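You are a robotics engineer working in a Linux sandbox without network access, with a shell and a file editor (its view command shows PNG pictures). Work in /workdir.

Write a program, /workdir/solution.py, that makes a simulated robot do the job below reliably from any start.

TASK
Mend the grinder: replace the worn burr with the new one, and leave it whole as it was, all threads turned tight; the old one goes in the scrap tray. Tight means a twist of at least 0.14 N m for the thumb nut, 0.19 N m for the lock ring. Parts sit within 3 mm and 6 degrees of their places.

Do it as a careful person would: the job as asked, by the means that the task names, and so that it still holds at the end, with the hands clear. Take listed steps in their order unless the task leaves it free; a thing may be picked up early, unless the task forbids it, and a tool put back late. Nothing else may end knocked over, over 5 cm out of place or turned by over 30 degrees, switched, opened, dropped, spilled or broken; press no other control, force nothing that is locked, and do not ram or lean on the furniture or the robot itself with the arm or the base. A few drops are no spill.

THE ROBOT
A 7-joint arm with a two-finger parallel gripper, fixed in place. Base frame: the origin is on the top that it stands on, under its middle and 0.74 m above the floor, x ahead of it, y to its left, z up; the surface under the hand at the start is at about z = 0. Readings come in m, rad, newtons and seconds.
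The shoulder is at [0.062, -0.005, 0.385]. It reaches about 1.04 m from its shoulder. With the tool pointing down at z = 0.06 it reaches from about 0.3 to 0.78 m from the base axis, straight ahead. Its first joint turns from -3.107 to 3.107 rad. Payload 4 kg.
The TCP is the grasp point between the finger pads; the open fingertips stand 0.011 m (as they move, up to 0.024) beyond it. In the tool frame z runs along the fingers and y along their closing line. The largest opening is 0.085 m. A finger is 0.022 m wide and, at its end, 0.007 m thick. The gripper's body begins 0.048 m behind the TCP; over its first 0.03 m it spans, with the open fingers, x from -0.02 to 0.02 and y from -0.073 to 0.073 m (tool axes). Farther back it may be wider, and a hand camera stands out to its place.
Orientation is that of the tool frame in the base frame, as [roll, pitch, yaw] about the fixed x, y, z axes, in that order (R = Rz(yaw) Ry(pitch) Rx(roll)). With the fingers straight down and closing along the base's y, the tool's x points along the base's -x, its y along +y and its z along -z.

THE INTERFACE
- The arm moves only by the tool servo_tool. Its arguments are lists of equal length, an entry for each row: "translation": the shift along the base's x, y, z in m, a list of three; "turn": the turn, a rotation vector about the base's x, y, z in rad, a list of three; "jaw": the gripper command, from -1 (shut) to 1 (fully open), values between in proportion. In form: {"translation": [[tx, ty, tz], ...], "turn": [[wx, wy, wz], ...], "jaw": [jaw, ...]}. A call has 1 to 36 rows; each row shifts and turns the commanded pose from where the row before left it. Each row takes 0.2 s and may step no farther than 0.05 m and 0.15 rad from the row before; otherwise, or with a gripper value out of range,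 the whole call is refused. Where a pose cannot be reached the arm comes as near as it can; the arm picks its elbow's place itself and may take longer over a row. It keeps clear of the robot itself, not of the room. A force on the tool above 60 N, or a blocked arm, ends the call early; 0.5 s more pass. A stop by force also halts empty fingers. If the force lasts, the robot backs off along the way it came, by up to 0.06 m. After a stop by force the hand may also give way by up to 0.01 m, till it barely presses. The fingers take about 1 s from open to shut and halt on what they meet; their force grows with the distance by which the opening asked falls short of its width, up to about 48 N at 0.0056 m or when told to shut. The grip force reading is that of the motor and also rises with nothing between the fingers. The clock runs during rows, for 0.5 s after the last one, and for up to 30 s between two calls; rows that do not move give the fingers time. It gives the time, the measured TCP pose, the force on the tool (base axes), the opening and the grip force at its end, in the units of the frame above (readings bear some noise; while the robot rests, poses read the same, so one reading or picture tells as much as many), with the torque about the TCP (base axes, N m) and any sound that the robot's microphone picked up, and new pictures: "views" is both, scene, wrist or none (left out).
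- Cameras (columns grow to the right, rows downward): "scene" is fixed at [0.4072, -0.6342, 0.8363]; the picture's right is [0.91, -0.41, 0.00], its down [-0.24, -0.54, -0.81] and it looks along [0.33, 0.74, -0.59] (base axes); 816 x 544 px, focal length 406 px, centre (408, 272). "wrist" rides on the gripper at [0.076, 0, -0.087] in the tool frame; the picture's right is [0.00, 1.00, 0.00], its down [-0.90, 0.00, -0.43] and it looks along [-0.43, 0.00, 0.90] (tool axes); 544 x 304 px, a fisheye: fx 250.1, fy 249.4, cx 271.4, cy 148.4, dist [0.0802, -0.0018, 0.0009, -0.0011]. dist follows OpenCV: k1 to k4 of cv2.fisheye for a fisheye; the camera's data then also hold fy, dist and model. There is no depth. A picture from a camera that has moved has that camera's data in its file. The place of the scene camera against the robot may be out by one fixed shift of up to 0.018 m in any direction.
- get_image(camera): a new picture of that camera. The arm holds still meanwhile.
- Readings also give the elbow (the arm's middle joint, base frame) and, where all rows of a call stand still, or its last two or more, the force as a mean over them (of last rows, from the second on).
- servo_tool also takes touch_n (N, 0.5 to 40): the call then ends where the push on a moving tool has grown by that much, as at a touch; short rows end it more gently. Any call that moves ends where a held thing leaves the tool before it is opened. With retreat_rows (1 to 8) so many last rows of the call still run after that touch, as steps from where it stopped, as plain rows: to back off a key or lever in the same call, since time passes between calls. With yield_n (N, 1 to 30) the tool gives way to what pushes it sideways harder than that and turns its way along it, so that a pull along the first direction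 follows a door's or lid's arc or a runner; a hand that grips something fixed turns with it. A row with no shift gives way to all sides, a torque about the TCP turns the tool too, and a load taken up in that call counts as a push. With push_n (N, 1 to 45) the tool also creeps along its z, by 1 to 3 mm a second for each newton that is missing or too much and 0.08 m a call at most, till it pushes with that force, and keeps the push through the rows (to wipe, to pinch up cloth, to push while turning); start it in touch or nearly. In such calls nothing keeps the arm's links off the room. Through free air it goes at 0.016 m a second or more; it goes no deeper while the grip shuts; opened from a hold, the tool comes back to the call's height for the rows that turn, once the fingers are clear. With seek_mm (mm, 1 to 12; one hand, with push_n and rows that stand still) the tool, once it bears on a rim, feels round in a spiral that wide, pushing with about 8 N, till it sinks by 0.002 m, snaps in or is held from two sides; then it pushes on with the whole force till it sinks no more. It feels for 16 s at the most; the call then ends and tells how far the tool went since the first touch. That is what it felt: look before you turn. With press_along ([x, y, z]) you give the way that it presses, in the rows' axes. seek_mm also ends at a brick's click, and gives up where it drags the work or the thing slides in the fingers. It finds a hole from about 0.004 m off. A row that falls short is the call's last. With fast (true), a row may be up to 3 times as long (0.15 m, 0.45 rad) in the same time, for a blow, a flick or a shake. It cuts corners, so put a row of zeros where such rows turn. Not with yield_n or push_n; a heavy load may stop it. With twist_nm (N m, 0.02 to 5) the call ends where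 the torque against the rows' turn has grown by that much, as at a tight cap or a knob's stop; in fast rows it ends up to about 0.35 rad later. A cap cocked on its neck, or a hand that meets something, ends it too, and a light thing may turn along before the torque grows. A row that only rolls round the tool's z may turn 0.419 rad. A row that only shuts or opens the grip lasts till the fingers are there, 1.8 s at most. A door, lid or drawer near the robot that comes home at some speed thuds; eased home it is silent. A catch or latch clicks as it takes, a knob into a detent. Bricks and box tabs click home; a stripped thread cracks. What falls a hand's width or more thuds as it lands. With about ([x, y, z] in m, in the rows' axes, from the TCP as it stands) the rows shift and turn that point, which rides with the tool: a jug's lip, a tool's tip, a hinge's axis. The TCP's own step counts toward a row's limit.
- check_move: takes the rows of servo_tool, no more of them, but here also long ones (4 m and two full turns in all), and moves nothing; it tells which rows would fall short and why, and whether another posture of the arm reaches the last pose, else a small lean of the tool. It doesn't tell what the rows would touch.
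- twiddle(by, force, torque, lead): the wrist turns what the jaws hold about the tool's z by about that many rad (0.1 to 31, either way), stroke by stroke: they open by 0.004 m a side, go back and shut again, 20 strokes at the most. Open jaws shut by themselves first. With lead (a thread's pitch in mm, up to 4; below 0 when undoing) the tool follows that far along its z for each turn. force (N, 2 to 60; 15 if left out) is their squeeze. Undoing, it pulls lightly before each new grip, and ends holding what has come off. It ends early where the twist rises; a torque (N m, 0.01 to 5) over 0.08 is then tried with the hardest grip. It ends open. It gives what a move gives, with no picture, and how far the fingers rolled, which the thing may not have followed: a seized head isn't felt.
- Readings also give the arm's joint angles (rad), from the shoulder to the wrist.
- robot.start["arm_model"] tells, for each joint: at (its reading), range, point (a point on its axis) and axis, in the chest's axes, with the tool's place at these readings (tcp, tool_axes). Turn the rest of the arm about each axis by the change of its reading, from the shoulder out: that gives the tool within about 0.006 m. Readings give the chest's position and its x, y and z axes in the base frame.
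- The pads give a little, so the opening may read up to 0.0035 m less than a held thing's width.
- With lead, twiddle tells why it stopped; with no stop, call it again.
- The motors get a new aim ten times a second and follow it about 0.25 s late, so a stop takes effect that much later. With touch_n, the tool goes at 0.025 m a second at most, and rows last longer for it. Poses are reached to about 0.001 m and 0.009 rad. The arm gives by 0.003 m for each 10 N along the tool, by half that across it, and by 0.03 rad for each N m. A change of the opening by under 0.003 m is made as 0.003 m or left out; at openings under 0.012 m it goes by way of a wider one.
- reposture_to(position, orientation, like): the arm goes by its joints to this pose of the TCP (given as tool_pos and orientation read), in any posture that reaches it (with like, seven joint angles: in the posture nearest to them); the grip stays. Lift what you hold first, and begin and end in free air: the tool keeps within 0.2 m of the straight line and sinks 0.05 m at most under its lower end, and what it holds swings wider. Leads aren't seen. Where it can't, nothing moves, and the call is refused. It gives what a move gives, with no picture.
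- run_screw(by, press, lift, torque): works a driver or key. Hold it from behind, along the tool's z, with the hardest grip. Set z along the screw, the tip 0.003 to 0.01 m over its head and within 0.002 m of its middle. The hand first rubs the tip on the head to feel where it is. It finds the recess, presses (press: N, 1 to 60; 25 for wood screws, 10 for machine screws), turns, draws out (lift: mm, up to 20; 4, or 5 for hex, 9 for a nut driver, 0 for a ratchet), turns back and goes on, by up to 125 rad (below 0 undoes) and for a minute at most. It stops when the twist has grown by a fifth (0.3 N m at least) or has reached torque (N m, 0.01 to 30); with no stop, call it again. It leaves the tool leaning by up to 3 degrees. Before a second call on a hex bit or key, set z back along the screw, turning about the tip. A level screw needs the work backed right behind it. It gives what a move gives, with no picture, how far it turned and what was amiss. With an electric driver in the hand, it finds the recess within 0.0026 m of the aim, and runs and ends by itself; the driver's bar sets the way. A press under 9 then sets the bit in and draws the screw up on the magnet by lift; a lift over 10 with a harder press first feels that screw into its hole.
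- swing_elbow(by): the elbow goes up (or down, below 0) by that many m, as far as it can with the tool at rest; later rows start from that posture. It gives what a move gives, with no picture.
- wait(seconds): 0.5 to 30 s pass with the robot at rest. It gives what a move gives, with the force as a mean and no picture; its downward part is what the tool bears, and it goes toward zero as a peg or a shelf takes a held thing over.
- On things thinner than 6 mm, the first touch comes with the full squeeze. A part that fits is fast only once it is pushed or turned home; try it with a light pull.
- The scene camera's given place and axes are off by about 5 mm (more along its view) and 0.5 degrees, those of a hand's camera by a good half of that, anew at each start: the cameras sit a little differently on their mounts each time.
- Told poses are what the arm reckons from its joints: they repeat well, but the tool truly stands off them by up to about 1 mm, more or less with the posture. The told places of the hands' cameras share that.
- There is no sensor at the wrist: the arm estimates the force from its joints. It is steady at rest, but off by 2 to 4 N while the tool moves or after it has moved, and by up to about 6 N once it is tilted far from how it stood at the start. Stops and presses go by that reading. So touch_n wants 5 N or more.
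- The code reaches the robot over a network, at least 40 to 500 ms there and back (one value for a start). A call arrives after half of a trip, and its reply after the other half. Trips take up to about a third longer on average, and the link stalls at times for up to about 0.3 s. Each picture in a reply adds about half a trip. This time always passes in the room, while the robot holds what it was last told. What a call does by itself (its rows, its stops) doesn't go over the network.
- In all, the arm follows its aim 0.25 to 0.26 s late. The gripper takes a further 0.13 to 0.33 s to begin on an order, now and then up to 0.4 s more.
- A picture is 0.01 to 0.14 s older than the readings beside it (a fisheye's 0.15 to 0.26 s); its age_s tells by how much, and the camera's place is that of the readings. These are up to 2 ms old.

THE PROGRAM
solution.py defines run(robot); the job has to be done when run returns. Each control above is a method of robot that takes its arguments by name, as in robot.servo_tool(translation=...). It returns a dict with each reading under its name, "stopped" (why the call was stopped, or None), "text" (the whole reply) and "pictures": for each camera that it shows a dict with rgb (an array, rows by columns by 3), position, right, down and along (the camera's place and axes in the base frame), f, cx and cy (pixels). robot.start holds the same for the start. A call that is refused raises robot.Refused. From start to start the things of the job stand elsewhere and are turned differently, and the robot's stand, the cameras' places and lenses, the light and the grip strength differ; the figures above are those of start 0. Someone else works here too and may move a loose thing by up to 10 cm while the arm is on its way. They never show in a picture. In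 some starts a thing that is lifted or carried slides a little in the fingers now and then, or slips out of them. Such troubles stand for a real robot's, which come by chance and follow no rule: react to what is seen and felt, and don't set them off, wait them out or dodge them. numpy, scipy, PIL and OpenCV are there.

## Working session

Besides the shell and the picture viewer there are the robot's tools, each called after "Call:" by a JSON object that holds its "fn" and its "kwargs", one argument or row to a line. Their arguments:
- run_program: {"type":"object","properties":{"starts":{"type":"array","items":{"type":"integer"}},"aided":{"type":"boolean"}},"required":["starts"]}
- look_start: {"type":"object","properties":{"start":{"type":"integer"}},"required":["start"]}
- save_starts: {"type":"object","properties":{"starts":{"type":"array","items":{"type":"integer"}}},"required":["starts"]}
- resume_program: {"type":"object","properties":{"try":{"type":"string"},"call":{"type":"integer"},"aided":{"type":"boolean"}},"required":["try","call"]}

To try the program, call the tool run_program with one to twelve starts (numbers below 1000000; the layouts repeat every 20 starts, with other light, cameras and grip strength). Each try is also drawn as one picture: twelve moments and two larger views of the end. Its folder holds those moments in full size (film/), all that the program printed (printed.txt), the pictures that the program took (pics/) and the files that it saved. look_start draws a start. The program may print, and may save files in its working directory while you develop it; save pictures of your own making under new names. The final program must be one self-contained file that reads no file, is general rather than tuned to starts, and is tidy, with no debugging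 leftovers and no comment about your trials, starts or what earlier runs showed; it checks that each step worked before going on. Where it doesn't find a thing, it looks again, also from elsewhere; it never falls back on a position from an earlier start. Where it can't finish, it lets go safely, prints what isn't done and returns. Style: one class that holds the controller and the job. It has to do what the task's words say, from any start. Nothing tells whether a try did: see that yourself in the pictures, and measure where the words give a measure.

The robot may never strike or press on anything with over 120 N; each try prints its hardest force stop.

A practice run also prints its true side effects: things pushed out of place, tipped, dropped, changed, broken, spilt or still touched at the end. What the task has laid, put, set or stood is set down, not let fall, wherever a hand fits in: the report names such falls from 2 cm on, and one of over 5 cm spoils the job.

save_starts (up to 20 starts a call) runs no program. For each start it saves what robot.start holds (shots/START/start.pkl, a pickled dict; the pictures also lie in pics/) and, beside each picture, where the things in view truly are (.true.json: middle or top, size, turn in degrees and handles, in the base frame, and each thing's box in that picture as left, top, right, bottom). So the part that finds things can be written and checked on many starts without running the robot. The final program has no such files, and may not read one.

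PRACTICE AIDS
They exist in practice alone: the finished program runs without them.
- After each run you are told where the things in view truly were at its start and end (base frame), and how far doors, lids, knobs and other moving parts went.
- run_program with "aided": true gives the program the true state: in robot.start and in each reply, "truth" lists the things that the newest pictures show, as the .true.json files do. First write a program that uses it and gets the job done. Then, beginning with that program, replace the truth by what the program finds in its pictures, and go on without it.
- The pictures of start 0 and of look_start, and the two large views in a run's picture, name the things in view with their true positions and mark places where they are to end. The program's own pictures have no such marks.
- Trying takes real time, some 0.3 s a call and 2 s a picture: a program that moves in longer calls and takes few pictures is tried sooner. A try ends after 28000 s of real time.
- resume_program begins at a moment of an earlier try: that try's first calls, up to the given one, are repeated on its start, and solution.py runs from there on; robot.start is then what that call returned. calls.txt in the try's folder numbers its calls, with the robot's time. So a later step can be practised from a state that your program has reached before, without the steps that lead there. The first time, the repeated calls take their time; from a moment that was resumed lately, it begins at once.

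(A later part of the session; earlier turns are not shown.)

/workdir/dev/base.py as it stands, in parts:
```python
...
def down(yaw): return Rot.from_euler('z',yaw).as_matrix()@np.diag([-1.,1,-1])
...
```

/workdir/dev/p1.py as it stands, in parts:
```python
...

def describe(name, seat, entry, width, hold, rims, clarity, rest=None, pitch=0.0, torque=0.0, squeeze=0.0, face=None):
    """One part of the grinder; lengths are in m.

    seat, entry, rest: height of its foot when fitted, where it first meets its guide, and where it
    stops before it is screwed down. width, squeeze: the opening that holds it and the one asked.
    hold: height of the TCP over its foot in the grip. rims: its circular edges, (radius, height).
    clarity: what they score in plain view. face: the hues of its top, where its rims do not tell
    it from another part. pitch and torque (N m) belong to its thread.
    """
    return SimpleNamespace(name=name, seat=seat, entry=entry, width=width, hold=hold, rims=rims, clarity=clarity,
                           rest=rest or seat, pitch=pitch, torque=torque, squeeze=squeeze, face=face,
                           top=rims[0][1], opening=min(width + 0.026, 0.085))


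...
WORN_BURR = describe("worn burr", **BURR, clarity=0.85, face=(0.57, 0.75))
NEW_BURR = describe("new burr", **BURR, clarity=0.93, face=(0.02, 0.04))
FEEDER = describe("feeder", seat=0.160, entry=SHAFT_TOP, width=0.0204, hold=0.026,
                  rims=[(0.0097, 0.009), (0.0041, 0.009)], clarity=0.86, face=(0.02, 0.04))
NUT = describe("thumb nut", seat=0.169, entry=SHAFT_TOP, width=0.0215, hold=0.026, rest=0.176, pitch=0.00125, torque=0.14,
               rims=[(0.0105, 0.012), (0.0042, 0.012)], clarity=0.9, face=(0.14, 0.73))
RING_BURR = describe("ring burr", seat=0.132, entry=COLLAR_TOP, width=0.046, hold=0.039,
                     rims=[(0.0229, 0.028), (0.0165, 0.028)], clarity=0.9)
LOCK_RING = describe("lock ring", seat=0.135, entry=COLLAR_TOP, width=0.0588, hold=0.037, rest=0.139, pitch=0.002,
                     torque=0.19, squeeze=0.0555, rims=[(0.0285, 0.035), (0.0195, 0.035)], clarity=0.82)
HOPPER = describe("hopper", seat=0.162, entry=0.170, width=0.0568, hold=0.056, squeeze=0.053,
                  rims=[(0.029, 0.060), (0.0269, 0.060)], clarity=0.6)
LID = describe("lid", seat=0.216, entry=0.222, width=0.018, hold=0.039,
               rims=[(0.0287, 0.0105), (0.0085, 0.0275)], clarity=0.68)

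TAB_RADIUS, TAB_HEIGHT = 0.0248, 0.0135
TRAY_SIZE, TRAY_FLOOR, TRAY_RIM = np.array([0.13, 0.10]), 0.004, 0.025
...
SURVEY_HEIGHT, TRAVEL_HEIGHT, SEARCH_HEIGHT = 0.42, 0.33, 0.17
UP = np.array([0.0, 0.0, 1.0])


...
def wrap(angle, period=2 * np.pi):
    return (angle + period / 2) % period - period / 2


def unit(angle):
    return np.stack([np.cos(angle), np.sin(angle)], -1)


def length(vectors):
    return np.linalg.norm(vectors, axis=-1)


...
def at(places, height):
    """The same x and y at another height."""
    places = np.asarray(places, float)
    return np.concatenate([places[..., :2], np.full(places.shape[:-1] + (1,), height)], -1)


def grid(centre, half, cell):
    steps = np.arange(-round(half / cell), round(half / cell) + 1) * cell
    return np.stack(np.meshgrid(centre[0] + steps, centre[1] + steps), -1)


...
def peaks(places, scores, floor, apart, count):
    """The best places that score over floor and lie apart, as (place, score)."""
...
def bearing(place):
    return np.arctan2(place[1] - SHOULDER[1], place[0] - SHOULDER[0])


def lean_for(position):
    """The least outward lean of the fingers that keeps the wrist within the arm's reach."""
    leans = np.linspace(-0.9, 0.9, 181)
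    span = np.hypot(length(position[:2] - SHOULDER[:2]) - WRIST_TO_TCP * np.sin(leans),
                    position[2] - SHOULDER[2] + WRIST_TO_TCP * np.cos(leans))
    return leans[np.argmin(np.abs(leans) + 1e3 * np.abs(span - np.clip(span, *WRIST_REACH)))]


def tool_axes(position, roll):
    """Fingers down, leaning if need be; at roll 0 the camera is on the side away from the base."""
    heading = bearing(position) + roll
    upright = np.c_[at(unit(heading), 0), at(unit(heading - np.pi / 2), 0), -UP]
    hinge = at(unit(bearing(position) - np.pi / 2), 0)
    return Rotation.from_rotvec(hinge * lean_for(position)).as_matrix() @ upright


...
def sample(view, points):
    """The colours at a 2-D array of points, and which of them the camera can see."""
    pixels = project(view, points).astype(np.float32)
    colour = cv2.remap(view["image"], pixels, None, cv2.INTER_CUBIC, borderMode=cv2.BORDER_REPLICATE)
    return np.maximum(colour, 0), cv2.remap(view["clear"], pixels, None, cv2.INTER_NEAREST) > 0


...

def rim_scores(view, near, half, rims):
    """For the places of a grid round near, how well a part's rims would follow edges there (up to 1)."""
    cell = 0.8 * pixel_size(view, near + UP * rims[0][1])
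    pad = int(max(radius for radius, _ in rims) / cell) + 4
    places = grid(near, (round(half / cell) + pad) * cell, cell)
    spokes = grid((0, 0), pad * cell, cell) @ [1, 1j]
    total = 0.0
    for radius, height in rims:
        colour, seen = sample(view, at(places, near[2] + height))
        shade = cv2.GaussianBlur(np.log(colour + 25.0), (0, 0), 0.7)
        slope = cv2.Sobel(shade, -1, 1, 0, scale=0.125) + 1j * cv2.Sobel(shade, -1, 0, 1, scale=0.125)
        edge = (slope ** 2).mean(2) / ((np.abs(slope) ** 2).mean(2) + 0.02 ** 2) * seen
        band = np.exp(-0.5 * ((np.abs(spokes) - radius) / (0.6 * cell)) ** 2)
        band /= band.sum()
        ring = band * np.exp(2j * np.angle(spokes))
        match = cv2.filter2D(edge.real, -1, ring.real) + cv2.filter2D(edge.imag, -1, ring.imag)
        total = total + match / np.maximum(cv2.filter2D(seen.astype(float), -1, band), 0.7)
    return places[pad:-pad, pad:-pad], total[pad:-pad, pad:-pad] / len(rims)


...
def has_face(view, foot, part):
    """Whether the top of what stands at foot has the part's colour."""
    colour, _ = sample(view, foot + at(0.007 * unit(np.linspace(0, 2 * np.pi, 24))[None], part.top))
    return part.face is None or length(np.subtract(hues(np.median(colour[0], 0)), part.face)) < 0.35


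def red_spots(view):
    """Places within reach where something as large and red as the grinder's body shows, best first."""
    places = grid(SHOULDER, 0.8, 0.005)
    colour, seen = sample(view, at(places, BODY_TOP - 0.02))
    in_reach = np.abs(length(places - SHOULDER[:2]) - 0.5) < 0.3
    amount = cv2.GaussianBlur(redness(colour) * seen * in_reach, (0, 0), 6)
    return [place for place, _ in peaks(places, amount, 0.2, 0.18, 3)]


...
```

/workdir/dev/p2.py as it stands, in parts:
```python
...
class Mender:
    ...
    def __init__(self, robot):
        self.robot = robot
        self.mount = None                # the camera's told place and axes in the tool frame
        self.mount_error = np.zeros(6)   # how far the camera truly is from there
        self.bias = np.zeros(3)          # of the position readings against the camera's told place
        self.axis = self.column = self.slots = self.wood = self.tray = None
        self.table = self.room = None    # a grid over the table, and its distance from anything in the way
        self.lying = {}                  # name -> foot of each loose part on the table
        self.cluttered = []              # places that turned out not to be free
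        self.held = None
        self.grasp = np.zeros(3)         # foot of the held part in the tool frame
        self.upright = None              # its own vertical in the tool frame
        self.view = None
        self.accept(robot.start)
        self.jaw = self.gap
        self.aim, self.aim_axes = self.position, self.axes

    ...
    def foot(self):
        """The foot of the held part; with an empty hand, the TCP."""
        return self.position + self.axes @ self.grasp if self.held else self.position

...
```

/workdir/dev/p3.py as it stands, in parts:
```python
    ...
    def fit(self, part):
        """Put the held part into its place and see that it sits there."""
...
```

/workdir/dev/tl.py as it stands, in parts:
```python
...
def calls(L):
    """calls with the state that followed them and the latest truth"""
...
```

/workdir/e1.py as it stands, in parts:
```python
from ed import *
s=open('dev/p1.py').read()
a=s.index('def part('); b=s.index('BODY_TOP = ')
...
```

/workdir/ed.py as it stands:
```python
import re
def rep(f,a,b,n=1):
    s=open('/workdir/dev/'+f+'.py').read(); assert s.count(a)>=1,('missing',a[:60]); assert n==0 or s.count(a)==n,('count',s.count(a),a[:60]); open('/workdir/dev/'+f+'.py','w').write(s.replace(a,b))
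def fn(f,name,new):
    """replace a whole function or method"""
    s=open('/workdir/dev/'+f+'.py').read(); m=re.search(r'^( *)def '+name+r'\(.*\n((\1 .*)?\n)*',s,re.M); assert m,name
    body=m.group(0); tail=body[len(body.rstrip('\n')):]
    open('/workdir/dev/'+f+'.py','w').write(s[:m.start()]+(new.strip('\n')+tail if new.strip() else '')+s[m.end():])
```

View /workdir/v/a.png

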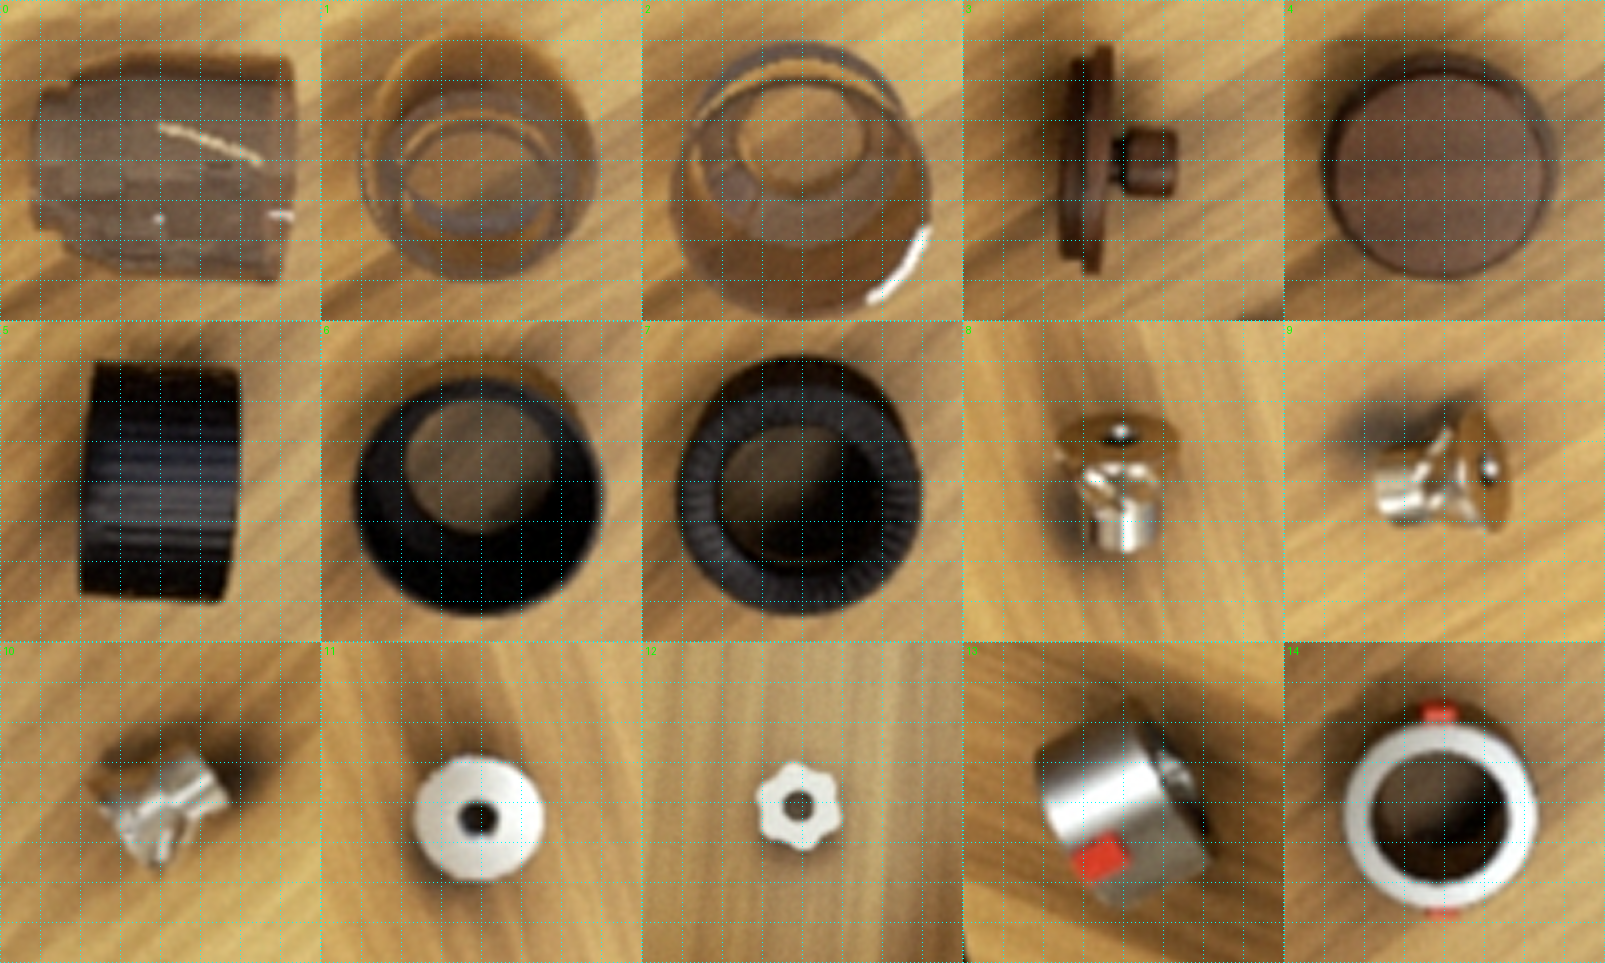

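```bash
cd /workdir && cat > dev/v1.py <<'E'
from dev.tl import *
mm=lambda L: np.array(L)/1000
for p,prof,side in ((WORN_BURR,[(4.1,0),(15,0),(15,2),(10,15),(10,26),(4.1,26)],[(102,13)]),(NEW_BURR,[(4.1,0),(15,0),(15,2),(10,15),(10,26),(4.1,26)],[(102,13)]),
    (FEEDER,[(4.1,0),(9.7,0),(9.7,9),(4.1,9)],[(90,10)]),(NUT,[(4.2,0),(10.5,0),(10.5,12),(4.2,12)],[(90,11)]),
    (RING_BURR,[(16.5,0),(23,0),(23,28),(16.5,28)],[(93,24)]),(LOCK_RING,[(25.5,0),(29.3,0),(29.3,35),(19.5,35)],[(90,30)]),
    (HOPPER,[(16,0),(17.5,0),(17.5,8),(22,8),(27,25),(28.6,60),(26.9,60)],[(90,29)]),
    (LID,[(0,0),(25,0),(25,6),(28.7,6),(28.7,10.5),(5,10.5),(5,15),(8.7,15),(8.7,27.5),(0,27.5)],[(90,29),(139,17)])):
    p.profile=mm(prof); p.postures=[(0,p.profile[-1,1]/2),(np.pi,p.profile[-1,1]/2)]+[(np.radians(a),h/1000) for a,h in side]

def edge_field(image):
    shade = cv2.GaussianBlur(np.log(image + 25.0), (0, 0), 0.7)
    slope = np.atleast_3d(cv2.Sobel(shade, -1, 1, 0, scale=0.125) + 1j * cv2.Sobel(shade, -1, 0, 1, scale=0.125))
    return (slope ** 2).mean(2) / ((np.abs(slope) ** 2).mean(2) + EPS ** 2)
EPS=.02
def sketch(part, axis, sight, cell, pad):
    """The edges of a part with that axis, cast along sight on the level plane through its middle."""
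    circle = unit(np.linspace(0, 2 * np.pi, 36)) @ np.linalg.svd([axis])[2][1:]
    profile = (part.profile - [0, part.profile[-1, 1] / 2])[::1 if axis @ sight < 0 else -1]
    points = profile[:, :1, None] * circle + profile[:, 1:, None] * axis
    rims = (((points - points[..., 2:] * sight / sight[2])[..., :2] / cell + pad + 0.375) * 4).round().astype(np.int32)
    canvas = np.zeros((8 * pad + 4,) * 2, np.float32)
    for k in range(1, len(rims)):
        cv2.fillConvexPoly(canvas, cv2.convexHull(np.vstack(rims[k - 1:k + 1])), 1.5 if profile[k, 1] == profile[k - 1, 1] else -1.5)
    cv2.fillConvexPoly(canvas, rims[-1], 0)
    edge = edge_field(cv2.resize(canvas*EPS/.02, None, fx=0.25, fy=0.25, interpolation=cv2.INTER_AREA))
    return edge / np.abs(edge).sum()

def postures(views, part, near):
    size = length(part.profile - [0, part.profile[-1, 1] / 2]).max()
    cell = max(size / 25, 0.001); pad = int(1.2 * size / cell) + 2
    places = grid(near, 0.022 + pad * cell, cell); inner = np.s_[pad:-pad, pad:-pad]
    for tilt, height in part.postures:
        edges = [edge_field(colour) * seen for colour, seen in (sample(view, at(places, height)) for view in views)]
        for yaw in np.radians(np.arange(0, 360, 10 if 0 < tilt < 3 else 360)):
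            axis = at(np.sin(tilt) * unit(yaw), np.cos(tilt)); scores = 0
            for view, edge in zip(views, edges):
                model = sketch(part, axis, at(near, height) - view["position"], cell, pad)
                scores = scores + cv2.filter2D(edge.real, -1, model.real) + cv2.filter2D(edge.imag, -1, model.imag)
            place, score = peaks(places[inner], scores[inner] / len(views), -np.inf, 1, 1)[0]
            yield score, at(place, height), tilt, yaw
E
cat > t7.py <<'E'
from dev.v1 import *
import dev.v1 as V, time
V.EPS=float(sys.argv[1])
for run,ns in (('023_start40',[(n,HOPPER) for n in (27,45,63,81)]+[(n,LID) for n in (123,141,159)]+[(n,LOCK_RING) for n in (238,256,274,292)]+[(334,FEEDER),(498,WORN_BURR)]+[(n,NEW_BURR) for n in (401,419,437,455)]),('022_start40',[(n,RING_BURR) for n in (27,45,63,81)]+[(n,NUT) for n in (123,141,159)])):
    C=calls(log(run))
    for n,p in ns:
        vs=[view(e) for e in C[n:n+6] if 'pic' in e and e['stack'][-1]=='test'][:3]; t=C[n]['T'][TN.get(p.name,p.name)]; c=np.array(t['centre'])
        t0=time.time(); R=list(postures(vs,p,c[:2]+[.012,-.01])); dt=time.time()-t0
        b=max(R,key=lambda r:r[0]); by=[max(r[0] for r in R if r[2]==a) for a,_ in p.postures]
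        opp=max([r[0] for r in R if r[2]==b[2] and abs(wrap(r[3]-b[3]))>2.5] or [0])
        oth=[np.array(o['centre'][:2]) for o in C[n]['T'].values()]
        F=[r for tile in grid(c,.12,.04).reshape(-1,2)[::int(sys.argv[2])] for r in postures(vs,p,tile) if min(length(r[1][:2]-o) for o in oth)>.035]; f=max(F,key=lambda r:r[0])
        print(f"{p.name:10s}{n:4d} true {t['tilt']:3d} got {np.degrees(b[2]):3.0f} yaw {np.degrees(b[3]):3.0f} err",(b[1]-c)[:2]*1000,np.array(by),f'opp {opp:.2f} false {f[0]:.2f} ({np.degrees(f[2]):.0f}) {dt:.2f}s')
E
python3 t7.py .02 2
```

```text
hopper      27 true  90 got  90 yaw 320 err [-2.92 -0.05] [0.29 0.19 0.4 ] opp 0.29 false 0.26 (90) 0.20s
hopper      45 true 180 got   0 yaw   0 err [-1.26  1.61] [0.58 0.5  0.38] opp 0.00 false 0.25 (90) 0.20s
hopper      63 true  90 got  90 yaw 150 err [-6.24  6.58] [0.32 0.16 0.36] opp 0.25 false 0.26 (90) 0.21s
hopper      81 true   0 got   0 yaw   0 err [-1.26  1.61] [0.59 0.37 0.4 ] opp 0.00 false 0.26 (90) 0.13s
lid        123 true   0 got   0 yaw   0 err [-1.08  0.7 ] [0.72 0.48 0.24 0.39] opp 0.00 false 0.29 (139) 0.41s
lid        141 true  90 got  90 yaw 320 err [-2.27  0.7 ] [0.22 0.23 0.43 0.34] opp 0.24 false 0.30 (90) 0.43s
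lid        159 true 180 got 180 yaw   0 err [-2.27  0.7 ] [0.49 0.74 0.2  0.52] opp 0.00 false 0.30 (139) 0.43s
lock ring  238 true  90 got  90 yaw 310 err [-1.65 -0.44] [0.39 0.44 0.6 ] opp 0.58 false 0.21 (90) 0.19s
lock ring  256 true 180 got 180 yaw   0 err [-0.29  2.29] [0.58 0.62 0.4 ] opp 0.00 false 0.23 (90) 0.20s
lock ring  274 true  90 got  90 yaw 130 err [-1.65  0.92] [0.41 0.46 0.6 ] opp 0.58 false 0.21 (90) 0.19s
lock ring  292 true   0 got   0 yaw   0 err [-1.65  0.92] [0.8  0.76 0.4 ] opp 0.00 false 0.31 (90) 0.13s
feeder     334 true   0 got   0 yaw   0 err [-2.  1.] [0.76 0.76 0.34] opp 0.00 false 0.36 (90) 0.12s
worn burr  498 true   0 got   0 yaw   0 err [-1.  1.] [0.8  0.36 0.31] opp 0.00 false 0.27 (102) 0.18s
new burr   401 true 102 got 102 yaw 160 err [-1.  1.] [0.28 0.26 0.47] opp 0.23 false 0.21 (102) 0.19s
new burr   419 true 180 got 180 yaw   0 err [-1.  1.] [0.31 0.72 0.27] opp 0.00 false 0.21 (102) 0.19s
new burr   437 true 102 got 102 yaw 340 err [-2.  0.] [0.27 0.23 0.42] opp 0.15 false 0.22 (102) 0.19s
new burr   455 true   0 got   0 yaw   0 err [-1.  1.] [0.87 0.6  0.39] opp 0.00 false 0.35 (102) 0.13s
ring burr   27 true 100 got  93 yaw 230 err [-3.08 -1.38] [0.31 0.31 0.49] opp 0.38 false 0.28 (93) 0.22s
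ring burr   45 true 180 got   0 yaw   0 err [-2.    1.85] [0.84 0.84 0.37] opp 0.00 false 0.28 (93) 0.22s
ring burr   63 true 100 got  93 yaw 140 err [-0.92  5.08] [0.37 0.37 0.39] opp 0.38 false 0.29 (93) 0.22s
ring burr   81 true   0 got   0 yaw   0 err [-0.92  0.77] [0.8  0.8  0.43] opp 0.00 false 0.37 (93) 0.15s
thumb nut  123 true  90 got   0 yaw   0 err [0. 3.] [0.54 0.54 0.46] opp 0.00 false 0.28 (90) 0.14s
thumb nut  141 true 178 got   0 yaw   0 err [-1.  1.] [0.86 0.86 0.3 ] opp 0.00 false 0.29 (90) 0.14s
thumb nut  159 true  90 got   0 yaw   0 err [0. 3.] [0.52 0.52 0.45] opp 0.00 false 0.28 (90) 0.14s
```

```bash
cd /workdir && sed -i 's/\[(93,24)\]/[(90,23),(100,25)]/' dev/v1.py && cat > t7.py <<'E'
from dev.v1 import *
import dev.v1 as V, time
UNDER={'hopper':[(17.5,60),(16,60)],'lid':[(25,27.5),(28.7,21.5)],'lock ring':[(29,35),(19.5,0)],'feeder':[(9.7,9),(4.1,9)],'thumb nut':[(10.5,12),(4.2,12)],'ring burr':[(22.9,28),(16.5,28)],'new burr':[(15,26),(4.1,26)],'worn burr':[(15,26),(4.1,26)]}
for run,ns in (('023_start40',[(n,HOPPER) for n in (27,45,63,81)]+[(n,LID) for n in (123,141,159)]+[(n,LOCK_RING) for n in (238,256,274,292)]+[(334,FEEDER),(498,WORN_BURR)]+[(n,NEW_BURR) for n in (401,419,437,455)]),('022_start40',[(n,RING_BURR) for n in (27,45,63,81)]+[(n,NUT) for n in (123,141,159)])):
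    C=calls(log(run))
    for n,p in ns:
        E=[e for e in C[n:n+6] if 'pic' in e and e['stack'][-1]=='test'][:3]; vs=[view(e) for e in E]; nm=TN.get(p.name,p.name); t=C[n]['T'][nm]; c=np.array(t['centre'])
        s=f"{p.name:10s}{n:4d} true {t['tilt']:3d} moved {1000*length(c-E[-1]['T'][nm]['centre']):.0f} rims"
        for rims in (p.rims,mm(UNDER[p.name])): s+=' %.2f'%(np.mean([rim_scores(v,at(c,0),.003,rims)[1].max() for v in vs])/p.clarity)
        if 10<t['tilt']<170:
          for V.EPS in (.02,.04,.07):
            R=[r for r in postures(vs,p,c[:2]+[.012,-.01]) if 0<r[2]<3]; b=max(R,key=lambda r:r[0]); x=max(r[0] for r in R if abs(wrap(r[3]-b[3],np.pi))>.6)
            s+=f" | {np.degrees(b[3]):3.0f} e{1000*length((b[1]-c)[:2]):.0f} {b[0]:.2f}/{x:.2f}"
        print(s)
E
python3 t7.py
```

```text
hopper      27 true  90 moved 0 rims 0.33 0.39 | 320 e3 0.40/0.31 | 320 e3 0.33/0.26 | 320 e3 0.26/0.19
hopper      45 true 180 moved 0 rims 0.33 0.94
hopper      63 true  90 moved 0 rims 0.31 0.31 | 150 e9 0.36/0.27 | 140 e2 0.32/0.22 | 140 e2 0.26/0.17
hopper      81 true   0 moved 0 rims 1.32 0.28
lid        123 true   0 moved 0 rims 1.09 0.71
lid        141 true  90 moved 0 rims 0.40 0.27 | 320 e2 0.43/0.32 | 320 e2 0.39/0.25 | 320 e2 0.33/0.19
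lid        159 true 180 moved 0 rims 0.54 1.22
lock ring  238 true  90 moved 0 rims 0.39 0.40 | 310 e2 0.60/0.33 | 310 e2 0.58/0.28 | 310 e2 0.53/0.23
lock ring  256 true 180 moved 0 rims 0.62 1.01
lock ring  274 true  90 moved 0 rims 0.41 0.43 | 130 e2 0.60/0.30 | 130 e2 0.57/0.26 | 130 e2 0.52/0.21
lock ring  292 true   0 moved 0 rims 1.06 0.68
feeder     334 true   0 moved 0 rims 1.02 1.02
worn burr  498 true   0 moved 0 rims 1.04 0.60
new burr   401 true 102 moved 0 rims 0.23 0.22 | 160 e1 0.47/0.28 | 160 e1 0.41/0.22 | 160 e1 0.33/0.17
new burr   419 true 180 moved 0 rims 0.51 0.95
new burr   437 true 102 moved 0 rims 0.25 0.24 | 340 e2 0.42/0.28 | 340 e2 0.37/0.23 | 340 e2 0.30/0.17
new burr   455 true   0 moved 0 rims 1.04 0.53
ring burr   27 true 100 moved 0 rims 0.30 0.30 | 230 e2 0.55/0.40 | 230 e2 0.50/0.34 | 230 e2 0.42/0.27
ring burr   45 true 180 moved 0 rims 1.07 1.07
ring burr   63 true 100 moved 0 rims 0.39 0.39 |  50 e1 0.46/0.39 |  50 e1 0.40/0.31 |  50 e1 0.33/0.21
ring burr   81 true   0 moved 0 rims 1.09 1.09
thumb nut  123 true  90 moved 0 rims 0.52 0.52 | 150 e1 0.46/0.29 | 150 e1 0.41/0.25 | 150 e1 0.34/0.20
thumb nut  141 true 178 moved 0 rims 1.02 1.02
thumb nut  159 true  90 moved 0 rims 0.49 0.49 | 150 e1 0.45/0.28 | 150 e1 0.41/0.24 | 150 e1 0.35/0.19
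```

```bash
cd /workdir && cat > e3.py <<'E'
from ed import *
s=open('dev/p1.py').read()
a=s.index('def describe('); b=s.index('TAB_RADIUS, TAB_HEIGHT =')
s=s[:a]+'''def describe(name, seat, entry, width, hold, rims, outline, clarity, **special):
    """One part of the grinder. Lengths are in m; circles are (radius, height) in mm.

    seat, entry, rest: height of its foot when fitted, where it first meets its guide, and where it
        stops before it is screwed down. pitch and torque (N m) belong to its thread.
    width, squeeze: the opening that holds it and the one asked. hold: the TCP's height over its foot.
    rims, under: the circles that show from above when it stands upright, and on its head.
    clarity: what they score in plain view. face: the hues of its top, if rims do not tell it apart.
    outline: its circles from foot to top. tilts: the angles, in degrees, at which it can lie.
    """
    part = dict(name=name, seat=seat, entry=entry, width=width, hold=hold, rims=rims, outline=outline,
                clarity=clarity, rest=seat, pitch=0.0, torque=0.0, squeeze=0.0, under=rims, face=None, tilts=[90])
    part.update(special)
    part.update({key: np.array(part[key]) / 1000 for key in ("rims", "under", "outline")})
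    radius, height = part["outline"].max(0)
    return SimpleNamespace(**part, radius=radius, height=height, top=part["rims"][0, 1],
                           opening=min(width + 0.026, 0.085))


BODY_TOP, COLLAR_TOP, SHAFT_TOP = 0.130, 0.146, 0.178
BURR = dict(seat=0.134, entry=SHAFT_TOP, width=0.0204, hold=0.042, tilts=[102], rims=[(10.2, 26), (4.1, 26)],
            under=[(15, 26), (4.1, 26)], outline=[(4.1, 0), (15, 0), (15, 2), (10, 15), (10, 26), (4.1, 26)])
WORN_BURR = describe("worn burr", **BURR, clarity=0.85, face=(0.57, 0.75))
NEW_BURR = describe("new burr", **BURR, clarity=0.93, face=(0.02, 0.04))
FEEDER = describe("feeder", seat=0.160, entry=SHAFT_TOP, width=0.0204, hold=0.026, clarity=0.86, face=(0.02, 0.04),
                  rims=[(9.7, 9), (4.1, 9)], outline=[(4.1, 0), (9.7, 0), (9.7, 9), (4.1, 9)])
NUT = describe("thumb nut", seat=0.169, entry=SHAFT_TOP, width=0.0215, hold=0.026, clarity=0.9, face=(0.14, 0.73),
               rest=0.176, pitch=0.00125, torque=0.14,
               rims=[(10.5, 12), (4.2, 12)], outline=[(4.2, 0), (10.5, 0), (10.5, 12), (4.2, 12)])
RING_BURR = describe("ring burr", seat=0.132, entry=COLLAR_TOP, width=0.046, hold=0.039, clarity=0.9, tilts=[90, 100],
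                     rims=[(22.9, 28), (16.5, 28)], outline=[(16.5, 0), (23, 0), (23, 28), (16.5, 28)])
LOCK_RING = describe("lock ring", seat=0.135, entry=COLLAR_TOP, width=0.0588, hold=0.037, clarity=0.82, squeeze=0.0555,
                     rest=0.139, pitch=0.002, torque=0.19, rims=[(28.5, 35), (19.5, 35)], under=[(29, 35), (19.5, 0)],
                     outline=[(25.5, 0), (29.3, 0), (29.3, 35), (19.5, 35)])
HOPPER = describe("hopper", seat=0.162, entry=0.170, width=0.0568, hold=0.056, clarity=0.6, squeeze=0.053,
                  rims=[(29, 60), (26.9, 60)], under=[(17.5, 60), (16, 60)],
                  outline=[(16, 0), (17.5, 0), (17.5, 8), (22, 8), (27, 25), (28.6, 60), (26.9, 60)])
LID = describe("lid", seat=0.216, entry=0.222, width=0.018, hold=0.039, clarity=0.68, tilts=[90, 139],
               rims=[(28.7, 10.5), (8.5, 27.5)], under=[(25, 27.5), (28.7, 21.5)],
               outline=[(0, 0), (25, 0), (25, 6), (28.7, 6), (28.7, 10.5), (5, 10.5), (5, 15), (8.7, 15),
                        (8.7, 27.5), (0, 27.5)])
STACK = [LID, HOPPER, LOCK_RING, RING_BURR, NUT, FEEDER]

'''+s[b:]
open('dev/p1.py','w').write(s)
rep('p1','''UP = np.array([0.0, 0.0, 1.0])
''','''TURNING_RADIUS, TURNING_LEANS = 0.52, np.radians([-30, 60])
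UP = np.array([0.0, 0.0, 1.0])
''')
fn('p1','tool_axes','''
def tool_axes(position, roll, lean=None):
    """Fingers down, leaning outward if asked or need be; at roll 0 the camera is on the side away from the base."""
    heading = bearing(position) + roll
    upright = np.c_[at(unit(heading), 0), at(unit(heading - np.pi / 2), 0), -UP]
    hinge = at(unit(bearing(position) - np.pi / 2), 0)
    return Rotation.from_rotvec(hinge * (lean_for(position) if lean is None else lean)).as_matrix() @ upright


def middle_height(part, tilt):
    """The height of a part's middle when it rests on the table at that tilt."""
    return ((part.outline - [0, part.height / 2]) @ [np.sin(tilt), -np.cos(tilt)]).max()
''')
rep('p1','''def rim_scores(view''','''def edge_field(image, faint):
    """A picture's edges as complex numbers: twice their direction, and a strength that is 0.5 at a slope of faint."""
    shade = cv2.GaussianBlur(np.log(image + 25.0), (0, 0), 0.7)
    slope = np.atleast_3d(cv2.Sobel(shade, -1, 1, 0, scale=0.125) + 1j * cv2.Sobel(shade, -1, 0, 1, scale=0.125))
    return (slope ** 2).mean(2) / ((np.abs(slope) ** 2).mean(2) + faint ** 2)


def edge_match(edges, pattern):
    return cv2.filter2D(edges.real, -1, pattern.real) + cv2.filter2D(edges.imag, -1, pattern.imag)


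def rim_scores(view''')
rep('p1','''        shade = cv2.GaussianBlur(np.log(colour + 25.0), (0, 0), 0.7)
        slope = cv2.Sobel(shade, -1, 1, 0, scale=0.125) + 1j * cv2.Sobel(shade, -1, 0, 1, scale=0.125)
        edge = (slope ** 2).mean(2) / ((np.abs(slope) ** 2).mean(2) + 0.02 ** 2) * seen
''','')
rep('p1','''        ring = band * np.exp(2j * np.angle(spokes))
        match = cv2.filter2D(edge.real, -1, ring.real) + cv2.filter2D(edge.imag, -1, ring.imag)
''','''        match = edge_match(edge_field(colour, 0.02) * seen, band * np.exp(2j * np.angle(spokes)))
''')
rep('p1','''def red_spots(view)''','''def sketch(part, axis, sight, cell, pad):
    """The edges of a part with that axis, cast along sight on the level plane through its middle."""
    circle = unit(np.linspace(0, 2 * np.pi, 36)) @ np.linalg.svd([axis])[2][1:]
    far_to_near = (part.outline - [0, part.height / 2])[::1 if axis @ sight < 0 else -1]
    points = far_to_near[:, :1, None] * circle + far_to_near[:, 1:, None] * axis
    cast = (points - points[..., 2:] * sight / sight[2])[..., :2]
    circles = (4 * (cast / cell + pad) + 1.5).round().astype(np.int32)
    canvas = np.zeros((8 * pad + 4, 8 * pad + 4), np.float32)
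    for k, rise in enumerate(np.diff(far_to_near[:, 1])):
        cv2.fillConvexPoly(canvas, cv2.convexHull(np.vstack(circles[k:k + 2])), -3 if rise else 3)
    cv2.fillConvexPoly(canvas, circles[-1], 0)
    edges = edge_field(cv2.resize(canvas, None, fx=0.25, fy=0.25, interpolation=cv2.INTER_AREA), 0.04)
    return edges / np.abs(edges).sum()


def posture(views, part, near):
    """How a part close to near would best fit the views: a score (over 1 is credible), its place, tilt and yaw."""
    fits = []
    for tilt, rims in ((0.0, part.rims), (np.pi, part.under)):
        for view in views:
            place, _ = peaks(*rim_scores(view, at(near, 0), 0.022, rims), -np.inf, 1, 1)[0]
            score = np.median([rim_scores(other, at(place, 0), 0.003, rims)[1].max() for other in views])
            if any(has_face(other, at(place, 0), part) for other in views):
                fits.append((score / part.clarity / 0.75, place, tilt, None))
    if not any(fit[0] > 1 for fit in fits):
        size = np.hypot(part.radius, part.height / 2)
        cell = max(size / 25, 0.001)
        pad = int(1.2 * size / cell) + 2
        places, inner = grid(near, 0.022 + pad * cell, cell), np.s_[pad:-pad, pad:-pad]
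        for tilt in np.radians(part.tilts):
            middle = at(near, middle_height(part, tilt))
            fields = [edge_field(colour, 0.04) * seen
                      for colour, seen in (sample(view, at(places, middle[2])) for view in views)]
            for yaw in np.radians(np.arange(0, 360, 10)):
                axis = at(np.sin(tilt) * unit(yaw), np.cos(tilt))
                scores = np.mean([edge_match(edges, sketch(part, axis, middle - view["position"], cell, pad))
                                  for view, edges in zip(views, fields)], 0)
                place, score = peaks(places[inner], scores[inner], -np.inf, 1, 1)[0]
                fits.append((score / 0.27, place, tilt, yaw))
    return max(fits, key=lambda fit: fit[0])


def red_spots(view)''')
E
python3 e3.py && cat > t7.py <<'E'
from dev.tl import *
import time
from multiprocessing import Pool
def one(a):
    run,n,p=a; C=calls(log(run))
    E=[e for e in C[n:n+6] if 'pic' in e and e['stack'][-1]=='test'][:3]; vs=[view(e) for e in E]; nm=TN.get(p.name,p.name); t=C[n]['T'][nm]; c=np.array(t['centre'])
    t0=time.process_time(); R=[posture(vs,p,tile) for tile in grid(c+.013,.12,.04).reshape(-1,2)]; dt=time.process_time()-t0
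    oth=[np.array(o['centre'][:2]) for k,o in C[n]['T'].items() if k!=nm]
    R=[r for r in R if min(length(r[1]-o) for o in oth)>.035]; b=max(R,key=lambda r:r[0]); b2=posture(vs,p,b[1]); f=max((r for r in R if length(r[1]-c[:2])>.05),key=lambda r:r[0])
    return f"{p.name:10s}{n:4d} true {t['tilt']:3d} first {b[0]:.2f} {np.degrees(b[2]):3.0f} e{1000*length(b[1]-c[:2]):.0f} second {b2[0]:.2f} {np.degrees(b2[2]):3.0f} e{1000*length(b2[1]-c[:2]):.0f} false {f[0]:.2f} {np.degrees(f[2]):3.0f} {f[1]} {dt:.1f}s"
cv2.setNumThreads(1)
A=[(run,n,p) for run,ns in (('023_start40',[(n,HOPPER) for n in (27,45,63,81)]+[(n,LID) for n in (123,141,159)]+[(n,LOCK_RING) for n in (238,256,274,292)]+[(334,FEEDER),(498,WORN_BURR)]+[(n,NEW_BURR) for n in (401,419,437,455)]),('022_start40',[(n,RING_BURR) for n in (27,45,63,81)]+[(n,NUT) for n in (123,141,159)])) for n,p in ns]
print('\n'.join(Pool(3).map(one,A)))
E
nproc; python3 t7.py
```

```text
2
hopper      27 true  90 first 1.27  90 e2 second 1.30  90 e2 false 0.77 180 [0.52 0.36] 18.0s
hopper      45 true 180 first 1.29 180 e1 second 1.29 180 e1 false 0.77 180 [0.51 0.37] 17.0s
hopper      63 true  90 first 1.12  90 e2 second 1.19  90 e2 false 0.74 180 [0.51 0.37] 17.8s
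hopper      81 true   0 first 1.77   0 e0 second 1.77   0 e1 false 0.75  90 [0.33 0.5 ] 10.8s
lid        123 true   0 first 1.44   0 e1 second 1.44   0 e1 false 0.79 139 [0.32 0.48] 29.5s
lid        141 true  90 first 1.56  90 e2 second 1.58  90 e1 false 0.75  90 [0.35 0.56] 31.0s
lid        159 true 180 first 1.62 180 e2 second 1.62 180 e2 false 0.81 139 [0.32 0.48] 29.2s
lock ring  238 true  90 first 2.13  90 e1 second 2.15  90 e1 false 0.53  90 [0.4  0.52] 19.8s
lock ring  256 true 180 first 1.38 180 e1 second 1.38 180 e1 false 0.62  90 [0.46 0.44] 18.5s
lock ring  274 true  90 first 2.26  90 e1 second 2.26  90 e1 false 0.54  90 [0.53 0.52] 19.9s
lock ring  292 true   0 first 1.41   0 e1 second 1.41   0 e1 false 0.93  90 [0.54 0.55] 12.0s
feeder     334 true   0 first 1.38   0 e2 second 1.38   0 e1 false 1.08  90 [ 0.27 -0.26] 9.8s
worn burr  498 true   0 first 1.40   0 e1 second 1.40   0 e0 false 0.63 102 [ 0.28 -0.28] 13.3s
new burr   401 true 102 first 1.48 102 e1 second 1.37 102 e1 false 1.04 102 [ 0.45 -0.03] 13.7s
new burr   419 true 180 first 1.26 180 e2 second 1.26 180 e2 false 1.06 102 [ 0.45 -0.03] 13.5s
new burr   437 true 102 first 1.49 102 e2 second 1.56 102 e1 false 0.96 102 [ 0.45 -0.03] 13.3s
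new burr   455 true   0 first 1.54 102 e16 second 1.39   0 e1 false 1.39 102 [ 0.53 -0.02] 8.6s
ring burr   27 true 100 first 1.86 100 e2 second 1.85 100 e1 false 0.76  90 [0.26 0.3 ] 28.2s
ring burr   45 true 180 first 1.45   0 e1 second 1.45   0 e1 false 0.72 100 [0.26 0.3 ] 27.1s
ring burr   63 true 100 first 1.48 100 e1 second 1.50 100 e2 false 0.64  90 [0.31 0.45] 27.7s
ring burr   81 true   0 first 1.45   0 e1 second 1.45   0 e1 false 1.32 100 [0.52 0.28] 17.3s
thumb nut  123 true  90 first 1.58  90 e1 second 1.64  90 e1 false 0.74  90 [0.29 0.54] 10.0s
thumb nut  141 true 178 first 1.40   0 e1 second 1.40   0 e1 false 0.73  90 [0.29 0.54] 9.9s
thumb nut  159 true  90 first 1.57  90 e1 second 1.61  90 e1 false 0.73  90 [0.28 0.54] 9.9s
```

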